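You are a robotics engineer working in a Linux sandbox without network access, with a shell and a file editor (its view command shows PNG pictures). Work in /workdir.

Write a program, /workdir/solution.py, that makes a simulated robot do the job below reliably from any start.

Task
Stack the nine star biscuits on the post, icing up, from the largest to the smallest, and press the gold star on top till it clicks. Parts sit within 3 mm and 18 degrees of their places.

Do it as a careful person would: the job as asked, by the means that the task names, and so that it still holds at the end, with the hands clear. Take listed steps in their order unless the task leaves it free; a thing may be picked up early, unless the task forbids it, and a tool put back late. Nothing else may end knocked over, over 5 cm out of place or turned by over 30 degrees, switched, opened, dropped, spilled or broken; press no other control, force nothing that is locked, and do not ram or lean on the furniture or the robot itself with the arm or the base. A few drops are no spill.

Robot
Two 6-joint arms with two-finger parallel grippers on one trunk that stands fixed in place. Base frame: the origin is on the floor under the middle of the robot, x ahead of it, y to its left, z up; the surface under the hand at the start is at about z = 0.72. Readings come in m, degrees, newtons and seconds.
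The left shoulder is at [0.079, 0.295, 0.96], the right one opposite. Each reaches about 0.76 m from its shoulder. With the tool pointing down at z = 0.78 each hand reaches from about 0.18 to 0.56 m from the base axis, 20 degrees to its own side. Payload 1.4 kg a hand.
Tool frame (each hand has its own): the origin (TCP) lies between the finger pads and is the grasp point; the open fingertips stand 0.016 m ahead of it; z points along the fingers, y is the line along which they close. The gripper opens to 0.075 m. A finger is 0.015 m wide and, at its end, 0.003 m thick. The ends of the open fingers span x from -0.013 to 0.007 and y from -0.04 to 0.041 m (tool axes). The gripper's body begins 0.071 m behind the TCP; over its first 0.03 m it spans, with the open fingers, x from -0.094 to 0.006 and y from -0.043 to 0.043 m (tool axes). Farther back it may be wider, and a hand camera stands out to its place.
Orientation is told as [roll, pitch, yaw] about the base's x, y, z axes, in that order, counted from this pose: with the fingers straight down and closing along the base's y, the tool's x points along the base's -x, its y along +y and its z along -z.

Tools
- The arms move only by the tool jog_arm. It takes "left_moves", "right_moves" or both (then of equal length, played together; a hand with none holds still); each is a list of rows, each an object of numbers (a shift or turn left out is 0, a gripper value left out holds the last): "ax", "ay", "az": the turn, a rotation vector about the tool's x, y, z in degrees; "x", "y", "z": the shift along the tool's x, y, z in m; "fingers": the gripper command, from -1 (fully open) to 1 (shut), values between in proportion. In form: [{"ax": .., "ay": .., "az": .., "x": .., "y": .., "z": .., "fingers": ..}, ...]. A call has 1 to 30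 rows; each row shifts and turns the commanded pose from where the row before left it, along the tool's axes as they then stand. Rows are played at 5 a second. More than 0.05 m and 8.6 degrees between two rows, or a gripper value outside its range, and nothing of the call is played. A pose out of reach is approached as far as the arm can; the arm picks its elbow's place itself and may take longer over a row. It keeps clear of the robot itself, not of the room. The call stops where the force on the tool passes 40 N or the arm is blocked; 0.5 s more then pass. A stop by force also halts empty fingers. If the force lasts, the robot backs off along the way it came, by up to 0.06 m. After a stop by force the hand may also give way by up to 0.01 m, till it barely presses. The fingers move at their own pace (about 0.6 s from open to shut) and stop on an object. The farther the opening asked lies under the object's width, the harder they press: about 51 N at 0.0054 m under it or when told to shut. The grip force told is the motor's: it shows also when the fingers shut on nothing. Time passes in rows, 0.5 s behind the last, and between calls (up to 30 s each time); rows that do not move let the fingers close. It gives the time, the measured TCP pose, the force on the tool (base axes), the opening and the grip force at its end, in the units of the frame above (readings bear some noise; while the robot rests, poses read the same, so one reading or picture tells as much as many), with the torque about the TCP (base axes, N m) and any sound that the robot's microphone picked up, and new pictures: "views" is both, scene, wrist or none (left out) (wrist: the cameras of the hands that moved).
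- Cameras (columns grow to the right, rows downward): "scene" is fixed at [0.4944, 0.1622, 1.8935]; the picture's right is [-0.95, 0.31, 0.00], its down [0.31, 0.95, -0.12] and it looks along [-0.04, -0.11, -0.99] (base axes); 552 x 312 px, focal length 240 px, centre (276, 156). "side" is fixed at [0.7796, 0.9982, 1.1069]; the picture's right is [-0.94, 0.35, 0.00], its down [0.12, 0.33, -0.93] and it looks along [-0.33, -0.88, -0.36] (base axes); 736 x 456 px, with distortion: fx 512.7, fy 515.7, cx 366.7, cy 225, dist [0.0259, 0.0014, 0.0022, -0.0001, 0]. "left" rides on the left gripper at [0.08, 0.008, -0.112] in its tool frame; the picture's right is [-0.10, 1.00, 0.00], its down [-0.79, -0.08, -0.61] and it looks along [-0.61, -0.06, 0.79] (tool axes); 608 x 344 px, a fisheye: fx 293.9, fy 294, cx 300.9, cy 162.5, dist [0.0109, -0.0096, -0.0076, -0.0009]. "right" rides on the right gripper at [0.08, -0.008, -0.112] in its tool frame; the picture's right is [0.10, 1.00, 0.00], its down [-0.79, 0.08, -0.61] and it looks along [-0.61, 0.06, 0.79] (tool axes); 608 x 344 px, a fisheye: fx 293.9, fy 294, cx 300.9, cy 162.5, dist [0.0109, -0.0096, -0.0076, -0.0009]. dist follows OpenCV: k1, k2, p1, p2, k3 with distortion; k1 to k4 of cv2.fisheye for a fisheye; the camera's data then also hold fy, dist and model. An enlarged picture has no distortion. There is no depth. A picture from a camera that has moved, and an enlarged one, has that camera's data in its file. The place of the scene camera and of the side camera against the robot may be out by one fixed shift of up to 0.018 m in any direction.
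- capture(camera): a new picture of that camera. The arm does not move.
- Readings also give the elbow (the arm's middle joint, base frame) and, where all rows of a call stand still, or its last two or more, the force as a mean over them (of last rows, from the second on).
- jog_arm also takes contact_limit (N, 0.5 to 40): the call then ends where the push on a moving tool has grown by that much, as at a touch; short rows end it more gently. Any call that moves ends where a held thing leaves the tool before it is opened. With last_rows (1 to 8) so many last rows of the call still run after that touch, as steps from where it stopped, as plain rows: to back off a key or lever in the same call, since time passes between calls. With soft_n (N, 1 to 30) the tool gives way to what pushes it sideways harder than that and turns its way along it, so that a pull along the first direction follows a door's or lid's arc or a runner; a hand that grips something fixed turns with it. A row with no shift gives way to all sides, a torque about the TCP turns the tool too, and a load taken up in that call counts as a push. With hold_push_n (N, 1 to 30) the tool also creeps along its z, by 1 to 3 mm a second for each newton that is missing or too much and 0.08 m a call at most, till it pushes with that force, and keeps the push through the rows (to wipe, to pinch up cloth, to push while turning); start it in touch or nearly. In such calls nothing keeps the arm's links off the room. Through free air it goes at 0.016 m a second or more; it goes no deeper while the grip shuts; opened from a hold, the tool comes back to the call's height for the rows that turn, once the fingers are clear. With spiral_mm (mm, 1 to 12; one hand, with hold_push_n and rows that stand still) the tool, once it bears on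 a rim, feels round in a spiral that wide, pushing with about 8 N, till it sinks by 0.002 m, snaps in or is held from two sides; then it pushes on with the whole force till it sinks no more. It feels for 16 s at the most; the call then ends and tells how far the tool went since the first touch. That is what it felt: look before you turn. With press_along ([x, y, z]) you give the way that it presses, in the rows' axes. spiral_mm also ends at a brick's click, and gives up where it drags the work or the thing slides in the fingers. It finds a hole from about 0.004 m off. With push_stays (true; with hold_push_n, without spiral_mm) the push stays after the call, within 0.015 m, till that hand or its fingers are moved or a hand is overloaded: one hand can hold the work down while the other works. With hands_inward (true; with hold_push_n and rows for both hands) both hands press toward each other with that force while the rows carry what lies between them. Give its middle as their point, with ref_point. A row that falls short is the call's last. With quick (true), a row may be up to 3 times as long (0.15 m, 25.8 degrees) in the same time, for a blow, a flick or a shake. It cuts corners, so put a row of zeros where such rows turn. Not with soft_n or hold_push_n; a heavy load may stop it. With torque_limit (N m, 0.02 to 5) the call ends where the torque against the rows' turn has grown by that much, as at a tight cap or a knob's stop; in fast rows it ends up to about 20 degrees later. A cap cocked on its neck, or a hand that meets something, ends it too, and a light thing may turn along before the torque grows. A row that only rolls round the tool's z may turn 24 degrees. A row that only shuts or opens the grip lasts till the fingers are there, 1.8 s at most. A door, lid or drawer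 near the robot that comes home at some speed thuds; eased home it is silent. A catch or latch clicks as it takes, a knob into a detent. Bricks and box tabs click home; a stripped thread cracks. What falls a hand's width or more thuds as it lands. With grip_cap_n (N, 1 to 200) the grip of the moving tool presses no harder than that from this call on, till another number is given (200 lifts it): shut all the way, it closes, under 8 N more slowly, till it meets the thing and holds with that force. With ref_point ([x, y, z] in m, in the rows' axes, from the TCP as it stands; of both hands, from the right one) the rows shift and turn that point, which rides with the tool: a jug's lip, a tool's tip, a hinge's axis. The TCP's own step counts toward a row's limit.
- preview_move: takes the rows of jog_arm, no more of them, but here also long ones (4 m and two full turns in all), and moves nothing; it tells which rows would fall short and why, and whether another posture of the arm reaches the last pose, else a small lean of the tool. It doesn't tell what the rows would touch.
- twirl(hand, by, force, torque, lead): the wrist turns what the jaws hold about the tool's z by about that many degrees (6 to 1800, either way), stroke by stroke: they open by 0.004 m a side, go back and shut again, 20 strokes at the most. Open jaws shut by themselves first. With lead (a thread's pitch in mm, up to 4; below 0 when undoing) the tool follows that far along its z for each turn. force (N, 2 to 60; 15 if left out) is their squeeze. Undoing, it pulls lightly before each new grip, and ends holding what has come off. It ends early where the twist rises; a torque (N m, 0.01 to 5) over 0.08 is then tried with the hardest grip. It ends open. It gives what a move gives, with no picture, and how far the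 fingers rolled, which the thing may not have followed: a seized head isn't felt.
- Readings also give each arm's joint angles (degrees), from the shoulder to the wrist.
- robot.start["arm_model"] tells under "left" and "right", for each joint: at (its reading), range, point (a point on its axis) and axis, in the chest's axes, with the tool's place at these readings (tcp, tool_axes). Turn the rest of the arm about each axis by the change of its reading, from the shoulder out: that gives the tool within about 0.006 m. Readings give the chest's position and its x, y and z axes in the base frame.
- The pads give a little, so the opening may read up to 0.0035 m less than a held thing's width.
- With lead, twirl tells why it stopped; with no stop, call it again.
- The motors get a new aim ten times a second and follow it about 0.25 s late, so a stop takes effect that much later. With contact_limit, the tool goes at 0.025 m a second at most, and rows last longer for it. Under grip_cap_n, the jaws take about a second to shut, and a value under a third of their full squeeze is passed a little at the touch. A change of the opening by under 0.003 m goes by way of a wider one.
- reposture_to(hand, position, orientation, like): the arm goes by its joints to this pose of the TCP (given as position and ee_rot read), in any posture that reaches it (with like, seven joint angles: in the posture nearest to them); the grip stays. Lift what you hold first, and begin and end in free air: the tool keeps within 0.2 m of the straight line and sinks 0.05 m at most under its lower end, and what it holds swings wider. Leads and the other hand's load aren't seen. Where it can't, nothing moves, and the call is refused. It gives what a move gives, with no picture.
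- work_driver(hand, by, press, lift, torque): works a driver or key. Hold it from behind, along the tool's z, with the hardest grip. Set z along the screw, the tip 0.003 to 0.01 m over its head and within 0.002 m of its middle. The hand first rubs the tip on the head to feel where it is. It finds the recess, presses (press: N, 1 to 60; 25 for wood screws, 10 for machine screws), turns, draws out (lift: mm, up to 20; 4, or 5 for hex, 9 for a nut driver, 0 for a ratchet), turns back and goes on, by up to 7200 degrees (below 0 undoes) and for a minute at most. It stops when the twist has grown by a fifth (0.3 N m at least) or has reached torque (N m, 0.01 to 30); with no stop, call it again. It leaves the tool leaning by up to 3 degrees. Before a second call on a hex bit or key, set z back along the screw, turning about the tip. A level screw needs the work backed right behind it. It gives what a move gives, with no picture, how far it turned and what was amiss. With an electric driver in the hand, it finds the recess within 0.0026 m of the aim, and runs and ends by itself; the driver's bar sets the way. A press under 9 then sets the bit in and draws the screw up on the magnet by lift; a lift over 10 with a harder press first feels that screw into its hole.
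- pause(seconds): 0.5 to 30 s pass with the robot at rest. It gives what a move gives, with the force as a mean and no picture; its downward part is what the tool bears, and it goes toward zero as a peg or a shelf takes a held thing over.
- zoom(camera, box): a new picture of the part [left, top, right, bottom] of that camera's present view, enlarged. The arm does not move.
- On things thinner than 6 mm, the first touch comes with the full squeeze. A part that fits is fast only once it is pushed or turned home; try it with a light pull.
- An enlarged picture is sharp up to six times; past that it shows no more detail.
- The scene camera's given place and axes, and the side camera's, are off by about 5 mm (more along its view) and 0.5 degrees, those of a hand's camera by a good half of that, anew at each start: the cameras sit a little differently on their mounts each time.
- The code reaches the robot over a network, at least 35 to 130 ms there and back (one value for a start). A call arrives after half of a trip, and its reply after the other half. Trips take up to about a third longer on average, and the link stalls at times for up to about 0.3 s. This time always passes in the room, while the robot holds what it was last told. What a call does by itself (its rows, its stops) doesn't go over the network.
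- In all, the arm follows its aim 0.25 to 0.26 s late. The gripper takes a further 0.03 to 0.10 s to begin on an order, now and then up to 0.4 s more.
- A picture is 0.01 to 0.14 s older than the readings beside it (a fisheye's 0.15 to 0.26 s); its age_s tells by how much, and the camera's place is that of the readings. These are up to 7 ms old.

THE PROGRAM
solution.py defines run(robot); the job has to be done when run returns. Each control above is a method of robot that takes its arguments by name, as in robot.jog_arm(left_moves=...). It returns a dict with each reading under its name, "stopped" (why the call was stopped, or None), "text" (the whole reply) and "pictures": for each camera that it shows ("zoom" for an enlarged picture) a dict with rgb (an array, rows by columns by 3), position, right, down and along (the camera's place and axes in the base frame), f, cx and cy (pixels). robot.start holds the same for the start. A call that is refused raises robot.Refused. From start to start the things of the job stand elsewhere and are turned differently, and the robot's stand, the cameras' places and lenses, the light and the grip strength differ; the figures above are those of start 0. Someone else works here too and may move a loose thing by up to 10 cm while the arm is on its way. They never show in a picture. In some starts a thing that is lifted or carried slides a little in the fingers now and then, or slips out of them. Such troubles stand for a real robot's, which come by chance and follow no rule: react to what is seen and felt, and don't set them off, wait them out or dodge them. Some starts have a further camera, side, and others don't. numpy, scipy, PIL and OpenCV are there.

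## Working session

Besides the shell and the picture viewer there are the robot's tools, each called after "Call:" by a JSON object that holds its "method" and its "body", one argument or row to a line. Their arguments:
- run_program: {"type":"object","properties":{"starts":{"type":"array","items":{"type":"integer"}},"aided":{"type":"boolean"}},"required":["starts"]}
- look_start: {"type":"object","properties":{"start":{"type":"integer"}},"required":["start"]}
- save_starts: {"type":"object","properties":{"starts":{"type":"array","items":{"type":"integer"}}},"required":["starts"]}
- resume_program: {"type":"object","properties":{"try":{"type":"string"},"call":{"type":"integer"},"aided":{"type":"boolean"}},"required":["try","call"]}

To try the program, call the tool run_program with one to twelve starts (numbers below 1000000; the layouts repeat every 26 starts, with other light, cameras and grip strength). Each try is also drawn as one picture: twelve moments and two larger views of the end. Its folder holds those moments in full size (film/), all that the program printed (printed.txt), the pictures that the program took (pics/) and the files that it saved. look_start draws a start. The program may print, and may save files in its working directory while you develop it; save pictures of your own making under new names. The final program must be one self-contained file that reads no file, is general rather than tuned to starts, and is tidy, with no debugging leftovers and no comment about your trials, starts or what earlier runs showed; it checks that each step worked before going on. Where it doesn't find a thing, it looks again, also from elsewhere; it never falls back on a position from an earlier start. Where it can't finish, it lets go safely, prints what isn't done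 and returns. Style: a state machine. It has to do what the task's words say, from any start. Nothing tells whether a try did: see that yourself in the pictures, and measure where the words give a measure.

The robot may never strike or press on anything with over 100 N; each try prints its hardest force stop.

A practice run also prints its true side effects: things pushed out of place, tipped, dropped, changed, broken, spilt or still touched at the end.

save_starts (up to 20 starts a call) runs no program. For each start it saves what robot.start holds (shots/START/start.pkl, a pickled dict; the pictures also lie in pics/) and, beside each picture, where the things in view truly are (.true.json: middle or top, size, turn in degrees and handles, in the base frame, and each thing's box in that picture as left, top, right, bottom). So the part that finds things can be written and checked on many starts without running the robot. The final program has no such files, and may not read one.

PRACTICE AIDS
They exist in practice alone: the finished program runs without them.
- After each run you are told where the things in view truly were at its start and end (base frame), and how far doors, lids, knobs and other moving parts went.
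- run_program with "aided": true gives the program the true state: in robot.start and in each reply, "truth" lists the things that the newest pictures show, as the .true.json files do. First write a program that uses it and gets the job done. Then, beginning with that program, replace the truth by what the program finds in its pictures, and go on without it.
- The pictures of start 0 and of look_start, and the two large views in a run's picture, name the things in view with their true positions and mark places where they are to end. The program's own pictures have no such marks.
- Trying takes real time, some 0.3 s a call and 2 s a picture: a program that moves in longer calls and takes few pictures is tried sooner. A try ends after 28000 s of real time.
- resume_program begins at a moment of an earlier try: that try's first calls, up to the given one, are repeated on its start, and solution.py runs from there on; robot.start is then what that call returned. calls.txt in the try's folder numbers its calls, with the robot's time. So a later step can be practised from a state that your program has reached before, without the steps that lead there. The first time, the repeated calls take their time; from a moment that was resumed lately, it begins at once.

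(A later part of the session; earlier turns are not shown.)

View /workdir/dev/m.png

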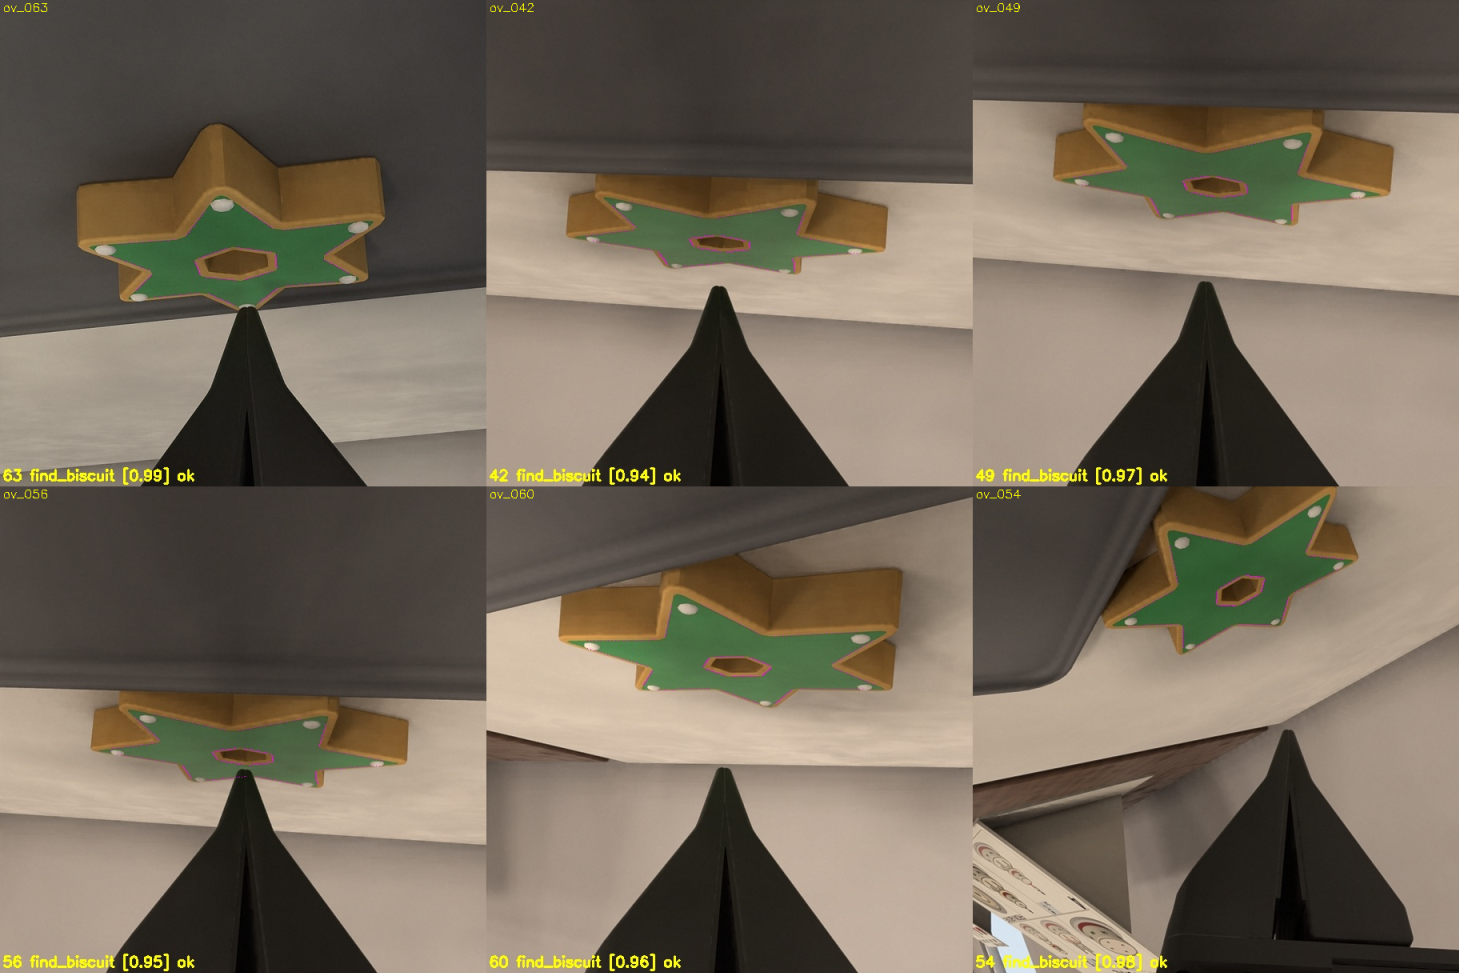

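```bash
cd /workdir; grep -l "crash" runs/*/printed.txt runs/*/log.txt 2>/dev/null | tr '\n' ' '; echo; ls runs | head -40 | tr '\n' ' '; for f in $(grep -l "crash" runs/0[01]*/printed.txt); do echo "== $f"; grep -B6 -m1 "crash" $f | cut -c1-200; done | head -80
```

```text
runs/007_start1/printed.txt runs/008_start1/printed.txt runs/009_start1/printed.txt runs/010_start1/printed.txt runs/011_start1/printed.txt runs/014_start1/printed.txt runs/017_start1/printed.txt runs/022_start21/printed.txt runs/039_start81/printed.txt runs/039_start81/log.txt 
002_start1 004_start1 005_start1 006_start1 007_start1 008_start1 009_start1 010_start1 011_start1 012_start1 013_start1 014_start1 015_start1 016_start1 017_start1 018_start1 019_start18 020_start1 020_start19 020_start2 020_start7 021_start2 022_start0 022_start1 022_start21 023_start15 023_start19 023_start2 023_start5 023_start9 024_start26 024_start27 025_start28 025_start31 025_start35 025_start40 025_start45 025_start52 026_start32 026_start36 == runs/007_start1/printed.txt
moved      t=21.2 p=[ 527.6 -158.8  744. ] lag=[1.  0.1 2.2] F=[ 0.  -0.3  0.1] op=0.075 g=0.1 stop=None []
settled    t=21.2 p=[ 527.6 -158.8  744. ] lag=[1.  0.1 2.2] F=[ 0.  -0.3  0.1] op=0.075 g=0.1 stop=None []
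   look 0 0.9595015576323987 0.15147693594823863 shift [-0.2 -0.6 -0.3] skew [ 1.5  1.3 -2.6] hand off [-0.6  0.5 -0.8] [-0.  -0.  -0.2]
moved      t=22.4 p=[ 528.6 -158.2  743.5] lag=[1.8 1.2 2.6] F=[ 0.4 -0.2  0.2] op=0.075 g=0.1 stop=None []
settled    t=23.4 p=[ 528.  -159.5  743.4] lag=[2.  0.9 3. ] F=[-0.4  1.2 -0.4] op=0.075 g=0.1 stop=None []
   look 0 0.9561128526645768 0.15098118887354417 shift [-0.1 -0.8  0.1] skew [ 1.5  1.3 -2.5] hand off [-0.6  0.4  0.1] [-0.1 -0.3 -0.2]
closed     t=25.9 p=[ 527.2 -159.8  742.5] lag=[1.2 0.6 2.1] F=[-0.1  0.1  0. ] op=0.0467 g=27.1 stop=None ['heard:crash']
== runs/008_start1/printed.txt
['stopped', 'text', 't', 'left_position', 'left_ee_rot', 'left_wrist_force', 'left_moment', 'left_opening', 'left_finger_force', 'left_joint angles', 'left_elbow', 'right_position', 'right_ee_rot', 'r
3 26.0 (0.0569, 0.2) crash 0.0393 0.0 None
== runs/009_start1/printed.txt
0.07 24.5 (0.0731, 0.7) None 0.0701 0.0 None [0.5277, -0.1605, 0.7424] [0.21, 0.29, 0.2]
0.066 26.8 (0.066, 0.0) None 0.066 0.0 None [0.5271, -0.1601, 0.7421] [-0.41, -0.06, 0.24]
0.0625 29.4 (0.0611, 0.0) None 0.0624 0.0 None [0.5269, -0.1591, 0.742] [-0.24, 0.11, 0.49]
0.059 32.7 (0.0595, 0.2) crash 0.0595 0.1 None [0.5271, -0.1603, 0.7422] [-0.44, -0.12, 0.36]
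== runs/010_start1/printed.txt
25.2 0.0549 0.0 crash [0.5274, -0.1598, 0.7422] [-1.3, -0.5, 0.8]
== runs/011_start1/printed.txt
[(0, [0.557, -0.151]), (1, [0.325, 0.44]), (2, [0.482, 0.269]), (3, [0.561, -0.319]), (4, [0.239, -0.338]), (5, [0.359, 0.312]), (6, [0.446, 0.391]), (7, [0.456, -0.241]), (8, [0.567, -0.015])]
False
True
3 notch 20 hand off [ 9.5 -0.8 -2.6] [ 0.3 -0.   0.9] width 0.047
    [(2, 0.0634, 5.6, None), (4, 0.0634, 5.9, None), (6, 0.0634, 6.3, None), (8, 0.0634, 6.2, None), (10, 0.0634, 6.1, None), (12, 0.0633, 9.9, None), (15, 0.0631, 15.1, None), (18, 0.0631, 14.9, None
== runs/014_start1/printed.txt
    drop 0.06 None
3 notch 22 want -5.0 -9.0 tip [-4.6  0.1 -8.2] -> [-5.1 -0.2 -7.6] open 0.0627 g 6.1
    lifted 0.0621 4.4 [ 0.1  0.  -2. ] [ -0.  -12.7   0. ] rise 30
    [(10, 0.0, 35.6, '')]
2 tips 40 want -20.893600000000003 -5.0 tip [-20.4   0.1  -4.8] -> [-20.6   0.3  -4.5] open 0.0501 g 6.6
    lifted 0.0501 6.3 None rise 30
    [(10, 0.04, 0.0, 'crash')]
== runs/017_start1/printed.txt
7 notch 14 0.007 tip [-5.9 -0.3 -6.9] -> [-6.4 -0.3 -6.3] 44.1:11.3N 
    lifted 0.0439 10.4 [ 0.1 -0.1 -0.6] [ 3.4  2.1 -0. ] rise 10 None
    lifted 0.0441 11.0 [ 0.1 -0.1 -0.6] [ 3.5  2.1 -0. ] rise 39 None
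7 tips 40 0.01 tip [-24.3   0.1 -10.5] -> [-24.2  -0.4 -10.8] 32.1:0.4N  32.2:0.3N  31.9:3.1N 
    lifted 0.0319 3.4 [ 0.   0.6 -0.2] [0.  0.  0.1] rise 8 None
    lifted 0.0319 3.4 [ 0.   1.5 -0.3] [0.4 0.2 0.2] rise 39 None
    in air 15.3:0.0N crash
```

```bash
cd /workdir; for r in 011 012 013 014 015 016 017 018; do echo "== $r"; grep -v "^moved\|^settled\|look " runs/${r}_*/printed.txt | cut -c1-330 | tail -16; done; grep -B8 -m1 crash runs/022_start21/printed.txt | cut -c1-200
```

```text
== 011
[(0, [0.557, -0.151]), (1, [0.325, 0.44]), (2, [0.482, 0.269]), (3, [0.561, -0.319]), (4, [0.239, -0.338]), (5, [0.359, 0.312]), (6, [0.446, 0.391]), (7, [0.456, -0.241]), (8, [0.567, -0.015])]
False
True
3 notch 20 hand off [ 9.5 -0.8 -2.6] [ 0.3 -0.   0.9] width 0.047
    [(2, 0.0634, 5.6, None), (4, 0.0634, 5.9, None), (6, 0.0634, 6.3, None), (8, 0.0634, 6.2, None), (10, 0.0634, 6.1, None), (12, 0.0633, 9.9, None), (15, 0.0631, 15.1, None), (18, 0.0631, 14.9, None), (21, 0.0629, 20.7, None), (25, 0.0629, 20.2, None), (30, 0.0419, 0.1, 'crash')]
7 tips 20 hand off [11.6 -1.3 -3.6] [0.3 0.  1. ] width 0.0304
    [(2, 0.0316, 5.7, None), (4, 0.0316, 5.6, None), (6, 0.0316, 5.7, None), (8, 0.0316, 6.1, None), (10, 0.0159, 0.3, 'crash')]
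1 not found
5 notch 10 hand off [  1.6  -0.2 -14.2] [ 0.9 -0.6 -0.3] width 0.0387
    [(2, 0.0526, 1.6, None), (4, 0.0309, 0.0, None), (6, 0.0101, 0.0, None), (8, 0.0, 29.2, None), (10, 0.0, 28.4, None), (12, 0.0, 28.6, None), (15, 0.0, 28.5, None), (18, 0.0, 28.7, None), (21, 0.0, 28.7, None), (25, 0.0, 29.0, None), (30, 0.0, 28.6, None), (40, 0.0, 29.2, None)]
2 tips 40 hand off [ 4.6 -0.6 -4.9] [ 0.7 -0.   1.4] width 0.0511
    [(2, 0.0513, 5.8, None), (4, 0.0513, 5.2, None), (6, 0.0513, 5.3, None), (8, 0.0513, 4.9, None), (10, 0.0511, 10.1, 'crash')]
6 tips 40 hand off [ 5.7 -0.6 -5.9] [1.8 0.2 2.1] width 0.0346
    [(2, 0.0357, 5.7, 'crash')]
== 012
3 lean 35 depth 0.006 tip [4.4 5.1 0.9] open 0.0 w -91.7 g 41.2 Fz 4.83 None
3 lean 35 depth 0.009 tip [6.1 3.3 0.6] open 0.0 w -91.7 g 37.2 Fz 9.74 None
3 lean 47 depth 0.003 tip [-0.8 -2.3 -4. ] open 0.0 w -91.7 g 0.1 Fz 0.73 None
3 lean 47 depth 0.006 tip [-3.6  0.7 -3.1] open 0.0 w -91.7 g 0.1 Fz 3.87 None
3 not found
7 lean 47 depth 0.003 tip [-0.6  5.2  0.9] open 0.0008 w -58.2 g 0.2 Fz 0.38 None
7 not found
2 lean 47 depth 0.003 tip [-1.8 19.2  0.7] open 0.0 w -99.8 g 42.1 Fz 0.85 None
2 lean 47 depth 0.006 tip [6.3 4.  0.8] open 0.0005 w -98.9 g 0.1 Fz 4.31 None
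    [(10, 0.0, ''), (13, 0.0, ''), (16, 0.2, ''), (19, 0.0, ''), (22, 0.0, ''), (25, 0.1, ''), (28, 0.0, ''), (32, 0.1, ''), (36, 0.1, ''), (42, 0.3, '')]
6 lean 35 depth 0.006 tip [-1.1  0.6  1.3] open 0.0313 w -13.4 g 0.0 Fz 1.19 None
    [(10, 0.0, ''), (13, 23.5, ''), (16, 23.1, ''), (19, 23.4, ''), (22, 23.2, ''), (25, 23.2, ''), (28, 22.7, ''), (32, 23.5, ''), (36, 23.3, ''), (42, 23.5, '')]
8 lean 47 depth 0.009 tip [0.9 4.9 0.5] open 0.0009 w -50.0 g 0.0 Fz 0.69 None
    [(10, 0.0, ''), (13, 0.0, ''), (16, 0.1, ''), (19, 0.0, ''), (22, 0.0, ''), (25, 0.0, ''), (28, 0.0, ''), (32, 0.0, ''), (36, 0.0, ''), (42, 0.0, '')]
0 lean 47 depth 0.003 tip [ -1.5 -17.4   0.8] open 0.0 w -115.9 g 5.5 Fz 0.56 None
    [(10, 5.2, ''), (13, 5.6, ''), (16, 5.7, ''), (19, 5.6, ''), (22, 5.0, ''), (25, 5.6, ''), (28, 5.7, ''), (32, 5.4, ''), (36, 5.9, ''), (42, 5.4, '')]
== 013
208.7 [566.6 -14.3 742.2] [-3.1, -48.2, 39.1] 0.075 0.0 [-0.4, 0.7, 0.6] None None
212.0 [567.5 -14.7 742.6] [-3.5, -48.6, 39.1] 0.0497 0.2 [0.9, -0.6, 0.8] None None
215.0 [567.3 -14.6 742.5] [-3.4, -48.6, 39.0] 0.0445 0.2 [0.1, -0.1, -0.2] None None
217.5 [568.4 -14.3 743.4] [-3.4, -48.9, 39.0] 0.0396 0.5 [0.2, 0.2, -0.2] None None
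219.5 [571.3 -12.6 746.4] [-3.6, -49.7, 39.2] 0.0357 0.6 [0.1, 0.0, 0.8] None None
221.7 [572.2 -11.9 749.2] [-3.7, -50.0, 39.3] 0.0319 0.9 [0.2, -0.1, 0.3] None None
== 014
3 notch 22 want -5.0 -9.0 tip [-3.6  0.7 -7.3] -> [-5.3 -0.2 -6.4] open 0.0623 g 5.9
    lifted 0.0621 4.2 [ 0.3  0.  -2. ] [ -0.  -12.7   0. ] rise 61
    drop 0.06 None
3 notch 22 want -5.0 -9.0 tip [-4.6  0.1 -8.2] -> [-5.1 -0.2 -7.6] open 0.0627 g 6.1
    lifted 0.0621 4.4 [ 0.1  0.  -2. ] [ -0.  -12.7   0. ] rise 30
    [(10, 0.0, 35.6, '')]
2 tips 40 want -20.893600000000003 -5.0 tip [-20.4   0.1  -4.8] -> [-20.6   0.3  -4.5] open 0.0501 g 6.6
    lifted 0.0501 6.3 None rise 30
    [(10, 0.04, 0.0, 'crash')]
6 notch 42 want -1.0 -11.0 tip [ -0.8  -0.1 -11. ] -> [-1.5  0.4 -3.3] open 0.0432 g 1.2
    lifted 0.0 20.2 [  5.6   2.  -29.3] [-0.2  0.1  1.4] rise 29
    [(10, 0.0, 20.5, '')]
1 not found
8 tips 40 want -14.938400000000001 -6.0 tip [-15.4  -0.6  -7.5] -> [-19.4  -0.3  -8.1] open 0.0277 g 3.4
    lifted 0.0277 4.2 [ 0.  -0.2 -0. ] [-0.1 -0.  -0.1] rise 27
    [(10, 0.0272, 9.2, ''), (13, 0.0272, 8.8, ''), (16, 0.027, 15.8, ''), (19, 0.027, 15.3, ''), (22, 0.027, 21.5, ''), (25, 0.027, 20.5, ''), (28, 0.0269, 26.2, 'crash')]
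== 015
0 tips 42 tip [-24.6   0.1  -6. ] -> [-24.7  -2.   -5.8] rear s 13.7 r-rn 8.9 [(0.0, 56.3), 'BROKE']
3 not found
7 notch 8 tip [-7.5 -0.2 -9.6] -> [-7.8 -0.2 -9.1] rear s 0.9 r-rn 0.7 [(6.1, 46.3), (6.6, 46.3)]
    lifted 0.042 0.0 [ 0.7 -1.3 -9.9] [ 0.5  0.1 -0.5] rise 10 None
    lifted 0.0003 0.0 [  3.6  -7.  -36.5] [0.1 0.1 1.1] rise 36 None
4 notch 0 tip [ 5.5 -0.6  2.8] -> [ 6.9 -0.7  3.3] rear s -18.4 r-rn -1.4 [(42.1, 0.0), (42.0, 0.0)]
    lifted 0.0 41.7 [ -0.6  -2.8 -12.7] [-6.  -1.5  2.3] rise 14 None
    lifted 0.0 41.7 [  1.7  -3.8 -38.1] [-6.4 -1.6  2.3] rise 40 None
2 tips 40 tip [-22.1   0.2  -5.5] -> [-15.5   2.5   4.7] rear s -2.3 r-rn -0.5 [(4.3, 50.7), (0.0, 37.7), 'BROKE']
6 not found
5 notch 14 tip [-5.7  0.2 -9.4] -> [-6.4  0.3 -7.4] rear s -2.1 r-rn -0.6 [(5.4, 54.0), (9.9, 53.6), (15.6, 53.3)]
    lifted 0.053 13.9 [-0.1 -0.  -0.6] [ 2.3 -1.6  0. ] rise 12 None
    lifted 0.053 13.9 [-0.1 -0.  -0.7] [ 2.4 -1.7  0.1] rise 40 None
1 notch 5 tip [-6.9 -0.2 -7.7] -> [-7.7  0.3 -7.1] rear s -6.7 r-rn -2.0 [(5.7, 72.2), (6.5, 72.2)]
    lifted 0.0705 8.3 [-0.5 -0.9 -3.4] [ 2.9 -1.6 -0. ] rise 13 None
    lifted 0.0705 8.1 [-0.5 -0.9 -3.4] [ 2.9 -1.6 -0. ] rise 39 None
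== 016
0 40 tip [-49.8  -0.1 -10.9] -> [-49.1   0.3 -10.5] 62.3>62.0:0.0N(1.2s) 62.0>62.0:0.0N(1.0s) 61.7>62.0:0.2N(1.0s) 61.4>62.0:0.0N(1.0s) 61.1>62.0:0.0N(1.0s) 60.8>62.0:0.3N(1.0s) 60.5>60.8:2.8N(1.7s) 60.2>60.8:2.5N(1.0s) 59.9>59.5:0.0N(1.0s) BROKE
3 40 tip [-39.4  -0.  -11.1] -> [-36.3   3.   -8.3] 49.9>49.7:0.2N(1.2s) 49.6>49.7:0.1N(1.0s) 49.3>49.7:0.0N(1.0s) 49.0>49.7:0.1N(1.0s) 48.7>48.5:1.3N(1.5s) 48.4>48.5:1.0N(1.0s) 48.1>48.5:1.8N(5.8s) 47.8>48.5:1.7N(1.0s) 47.5>48.0:0.0N(1.5s) BROKE
7 40 tip [-23.7   0.7  -9.9] -> [-25.1  -0.8 -10.8] 33.3>33.0:0.0N(1.2s) 33.0>33.0:0.0N(1.0s) 32.7>33.0:0.1N(1.0s) 32.4>33.0:0.0N(1.0s) 32.1>33.0:0.1N(1.0s) 31.8>33.0:0.1N(1.0s) 31.5>31.7:3.1N(1.5s)
    lifted 0.0317 2.5 [0.3 0.3 0.1] [0.  0.  0.5] rise 11 None
    lifted 0.0317 2.9 [ 0.3  1.1 -0.1] [0.4 0.2 0.6] rise 40 None
    31.2>31.7:2.9N(1.0s) 30.9>30.8:0.1N(1.1s) BROKE
2 40 tip [-41.8   0.3 -10.1] -> [-41.3  -0.1  -9.5] 54.0>54.0:0.0N(1.2s) 53.7>54.0:0.1N(1.0s) 53.4>54.0:0.2N(1.0s) 53.1>54.0:0.0N(1.0s) 52.8>53.0:0.0N(1.5s) 52.5>53.0:0.1N(1.0s) 52.2>53.0:0.0N(1.0s) 51.9>53.0:0.1N(1.0s) 51.6>52.3:5.0N(1.7s) BROKE
6 40 tip [-27.3   0.4  -9.5] -> [-26.2   2.1  -9.8] 37.5>37.3:0.1N(1.2s) 37.2>37.3:0.0N(1.0s) 36.9>37.3:0.0N(1.0s) 36.6>37.3:0.1N(1.0s) 36.3>36.1:1.3N(1.5s) 36.0>36.1:0.6N(1.0s) 35.7>38.4:0.0N(1.7s) BROKE
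8 40 tip [-20.3  -0.6  -9.6] -> [-17.    0.6  -7.7] 29.2>28.9:0.1N(1.2s) 28.9>28.9:0.0N(1.0s) 28.6>28.9:0.1N(1.0s) 28.3>28.9:0.1N(1.0s) 28.0>28.9:0.0N(1.0s) 27.7>28.9:0.1N(1.0s) 27.4>27.7:2.7N(1.5s) 27.1>27.7:2.6N(1.0s) 26.8>27.7:3.2N(1.2s) BROKE
== 017
    lifted 0.0068 0.1 [-0.3 -0.2  0. ] [-0.1 -0.  -0. ] rise 2 None
    lifted 0.0068 0.0 [-0.2 -0.1 -0. ] [-0.1 -0.1  0.1] rise 39 None
7 notch 14 0.007 tip [-5.9 -0.3 -6.9] -> [-6.4 -0.3 -6.3] 44.1:11.3N 
    lifted 0.0439 10.4 [ 0.1 -0.1 -0.6] [ 3.4  2.1 -0. ] rise 10 None
    lifted 0.0441 11.0 [ 0.1 -0.1 -0.6] [ 3.5  2.1 -0. ] rise 39 None
7 tips 40 0.01 tip [-24.3   0.1 -10.5] -> [-24.2  -0.4 -10.8] 32.1:0.4N  32.2:0.3N  31.9:3.1N 
    lifted 0.0319 3.4 [ 0.   0.6 -0.2] [0.  0.  0.1] rise 8 None
    lifted 0.0319 3.4 [ 0.   1.5 -0.3] [0.4 0.2 0.2] rise 39 None
    in air 15.3:0.0N crash
2 hole 40 0.005 tip [-1.2 -0.2 -5.1] -> [-1.6  0.3 -3.8] 7.0:0.1N 
    lifted 0.007 0.0 [ 0.  -0.  -0.1] [ 0.   0.1 -0.1] rise 5 None
    lifted 0.0072 0.1 [-0.  -0.1 -0. ] [ 0.1  0.1 -0.2] rise 40 None
2 tips 40 0.01 tip [-42.2  -0.2 -10.3] -> [-42.    0.3 -10.6] 52.8:0.6N  52.9:0.5N  52.6:3.6N 
    lifted 0.0525 3.4 None rise 9 None
    lifted 0.0525 3.3 None rise 38 None
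6 not found
== 018
   released 0.0056 thud None
1 held 0.0068 [ 0.4  0.2 -0.3] [ 0.1 -0.  -0.1]
   stand 0.06 13 [-1.7  3.3 -0. ]
1 held 0.0069 [ 0.4  0.2 -0.2] [ 0.1  0.  -0.1]
   stand 0.07 24 [-21.7  13.3   6. ]
   released 0.002 None None
2 held 0.007 [-0.2  0.  -0. ] [ 0.2 -0.1 -0.2]
   stand 0.13 13 [ 5.6 -4.9  8.7]
2 held 0.0072 [ 0.3  0.  -0.2] [ 0.2 -0.1 -0.2]
   stand 0.08 16 [11.6 -7.   3.5]
   released 0.002 None None
3 held 0.007 [ 0.2  0.1 -0.2] [-0.1 -0.3  0.3]
   stand 0.78 140 [ -2.5  10.8 -10.2]
3 held 0.007 [ 0.3  0.2 -0.2] [-0.2 -0.2  0.2]
   stand 0.73 198 [-0.5 -6.9 14.1]
   released 0.002 None None
   released at None
   [14] biscuit [0.94] 337 [ 5.3  7.7 21. ] [-1.8 -0.7  1.1]
   [15] biscuit [0.96] 345 [-0.3  2.9 -0.5] [0.1 0.  0.3]
   [16] biscuit [0.96] 346 [-3.5 -0.8  0.1] [0.1 0.1 0.3]
R0 press L52 [(np.float64(0.6), np.float64(1.8)), (np.float64(0.3), np.float64(2.0)), (np.float64(0.2), np.float64(1.2)), (np.float64(-0.1), np.float64(1.8))] hand 1 moved [-3.5 -0.3  0.3] 0
   [17] biscuit [0.97] 349 [ 2.2 -7.9 -1.4] [-1.2 -1.2 -0. ]
   [18] biscuit [0.89] 321 [-0.8 -0.2 -0.4] [-0.2  0.1 -0. ]
   settle left [ 1.9  0.5 -0.6]
   !! crash stopped in row 2 (right hand): the force on the tool passed its limit at 40 N (the readings are from after the stop); the commanded pose is now the measured one
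```

```bash
cd /workdir; ls; ls src dev; wc -l src/*.py; cat src/a_head.py src/b_parts.py
```

```text
dev
pics
runs
shots
solution.py
src
start0
dev:
base.py
build.sh
cal.py
cal1.py
cal2.py
cal3.py
e1.py
e10.py
e11.py
e2.py
e3.py
e4.py
e5.py
e6.py
e7.py
e8.py
e9.py
geo1.py
kin.py
lib0.py
m.png
m1.png
m2.png
mont.py
showlog.py
summ.py
wrap.py
x1.py
x2.py
x3.py
x4.py
x_stuck.py

src:
a_head.py
b_parts.py
c_vision.py
d_arm.py
e_see.py
f_table.py
g_grips.py
h_job.py
  103 src/a_head.py
   79 src/b_parts.py
  255 src/c_vision.py
  296 src/d_arm.py
  170 src/e_see.py
  108 src/f_table.py
  137 src/g_grips.py
  427 src/h_job.py
 1575 total
"""Stacks nine star biscuits on the hexagonal post and presses the gold star on top.

The overhead camera finds the parts. Every grasp and every fit is then guided by the hand's own
camera, which fits models of the parts to enlarged pictures, so that the errors of the arm's
readings drop out. `Job` is the state machine. Lengths are in metres, angles in degrees.
"""
import itertools
from collections import namedtuple

import cv2
import numpy as np
from scipy import ndimage
from scipy.spatial.transform import Rotation

UP = np.array([0.0, 0.0, 1.0])
TOOL_DOWN = np.diag([-1.0, 1.0, -1.0])


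# ---------------------------------------------------------------- geometry

def spin(vector):
    """The rotation matrix of a rotation vector given in degrees."""
    return cv2.Rodrigues(np.radians(np.asarray(vector, float)))[0]


def turn_of(matrix):
    """The rotation vector of a matrix, in degrees."""
    return np.degrees(Rotation.from_matrix(matrix).as_rotvec())


def heading(azimuth):
    return np.array([np.cos(np.radians(azimuth)), np.sin(np.radians(azimuth)), 0.0])


def azimuth_of(vector):
    return float(np.degrees(np.arctan2(vector[1], vector[0])))


def wrap(angle, period=360.0):
    return (angle + period / 2) % period - period / 2


def length(vector):
    return float(np.linalg.norm(vector))


def aligning(axis, other=UP):
    """The least rotation that brings an axis along another."""
    normal = np.cross(axis, other)
    return spin(normal / max(length(normal), 1e-12) * np.degrees(np.arctan2(length(normal), axis @ other)))


class Pose:
    """A rigid placement; `a @ b` chains two of them."""

    def __init__(self, p=(0, 0, 0), rot=np.eye(3)):
        self.p, self.rot = np.array(p, float), np.array(rot, float)

    @staticmethod
    def flat(p, yaw=0.0):
        return Pose(p, spin(UP * yaw))

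    def __matmul__(self, other):
        return Pose(self.rot @ other.p + self.p, self.rot @ other.rot)

    def __call__(self, points):
        return np.asarray(points) @ self.rot.T + self.p

    def inverse(self):
        return Pose(-self.rot.T @ self.p, self.rot.T)

    def shifted(self, shift):
        return Pose(self.p + shift, self.rot)

    def toward(self, other, part):
        return Pose(self.p + part * (other.p - self.p), spin(part * turn_of(other.rot @ self.rot.T)) @ self.rot)

    def angle_to(self, other):
        return length(turn_of(other.rot @ self.rot.T))

    @property
    def yaw(self):
        return azimuth_of((aligning(self.rot[:, 2]) @ self.rot)[:, 0])

    @property
    def tilt(self):
        return float(np.degrees(np.arccos(np.clip(self.rot[2, 2], -1, 1))))


def apart(one, other):
    """The level distance between two poses."""
    return length((one.p - other.p)[:2])


def ring(radius, z, count=24, start=0.0):
    angles = np.radians(start) + np.arange(count) * 2 * np.pi / count
    return np.c_[radius * np.cos(angles), radius * np.sin(angles), np.full(count, z)]


def lathe(profile, count=24):
    """The corners of a convex body of revolution from (radius, height) pairs."""
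    return np.vstack([ring(radius, z, count) for radius, z in profile])


# ---------------------------------------------------------------- the parts

TABLE = 0.72
RIM = 0.009
COUNT = 9
THICK = 0.012
ICING_HOLE = 0.0084


def tip_radius(rank):
    """From a biscuit's middle to its tips; rank 0 is the largest."""
    return 0.0579 - 0.00414 * rank


def icing_star(rank):
    """The icing's corners. A biscuit's frame lies in the middle of the icing with x toward a tip."""
    tips, notches = ring(0.05735 - 0.004155 * rank, 0.0, 6), ring(0.03075 - 0.002164 * rank, 0.0, 6, 30)
    return np.stack([tips, notches], axis=1).reshape(-1, 3)


def icing_edges(rank):
    """The straight edges of the icing, clear of the pearls."""
    tips, notches = icing_star(rank)[::2], icing_star(rank)[1::2]
    hole = ring(ICING_HOLE / np.cos(np.pi / 6), 0.0, 6, hole_turn(rank))
    clear = 0.15 + 0.035 * rank
    sides = [(tips[i], notches[i], clear, 0.92) for i in range(6)] + [(notches[i - 1], tips[i], 0.08, 1 - clear) for i in range(6)]
    sides += [(hole[i], hole[i - 1], 0.12, 0.88) for i in range(6)]
    return [(start + low * (end - start), start + high * (end - start)) for start, end, low, high in sides]


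def hole_turn(rank):
    """The hole's corners point at tips and at notches by turns."""
    return 30.0 * (rank % 2)


def biscuit_shape(rank):
    """A biscuit's six points, each a convex piece."""
    radius = tip_radius(rank)
    notch = (0.56 * radius + 0.001) * heading(30)
    point = np.array([(0, 0), notch[:2], (radius - 0.0005, 0.0013), (radius - 0.0005, -0.0013), notch[:2] * (1, -1)])
    piece = np.vstack([np.c_[point, np.full(5, z)] for z in (0.0, -THICK)])
    return [Pose.flat((0, 0, 0), 60 * i)(piece) for i in range(6)]


# The stand's frame lies on the table with x toward a corner of the post.
BASE_RADIUS, BASE_TOP, POST_RADIUS, POST_SHOULDER, POST_TOP = 0.056, 0.0165, 0.0069, 0.1232, 0.14
BASE_SHAPE = [lathe([(BASE_RADIUS, 0.002), (BASE_RADIUS, 0.0124), (0.0546, 0.0156), (0.0514, 0.017)], 64)]


def post_shape(foot):
    """The part of the post above a height: shaft with taper, and pin."""
    return [np.vstack([ring(POST_RADIUS, min(foot, POST_SHOULDER), 6), ring(POST_RADIUS, POST_SHOULDER, 6), ring(0.0032, 0.13, 6)]),
            lathe([(0.0032, 0.13), (0.0032, 0.138), (0.002, POST_TOP)], 16)]


def stack_top(count):
    """The height over the table of the stack with so many biscuits on it."""
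    return BASE_TOP + count * THICK


def seat(rank):
    """A biscuit's place in the stand's frame."""
    return Pose.flat(UP * stack_top(rank + 1), -hole_turn(rank))


# The gold star's frame lies under its socket with x along the plate.
STAR_MIDDLE, STAR_HEIGHT, STAR_THICK, STAR_SEAT = 0.0258, 0.0456, 0.008, 0.128


def gold_star_shape():
    pieces = [lathe([(0.011, 0.0), (0.011, 0.0031), (0.0075, 0.0051)], 32), lathe([(0.0075, 0.001), (0.0075, 0.0164)])]
    point = np.array([(0, 0), (0.0062, 0.0086), (0.0006, 0.0198), (-0.0006, 0.0198), (-0.0062, 0.0086)])
    piece = np.vstack([np.c_[point[:, 0], np.full(5, y), point[:, 1]] for y in (-STAR_THICK / 2, STAR_THICK / 2)])
    return pieces + [Pose(UP * STAR_MIDDLE, spin((0, 72 * i, 0)))(piece) for i in range(5)]


STAR_SHAPE = gold_star_shape()
```

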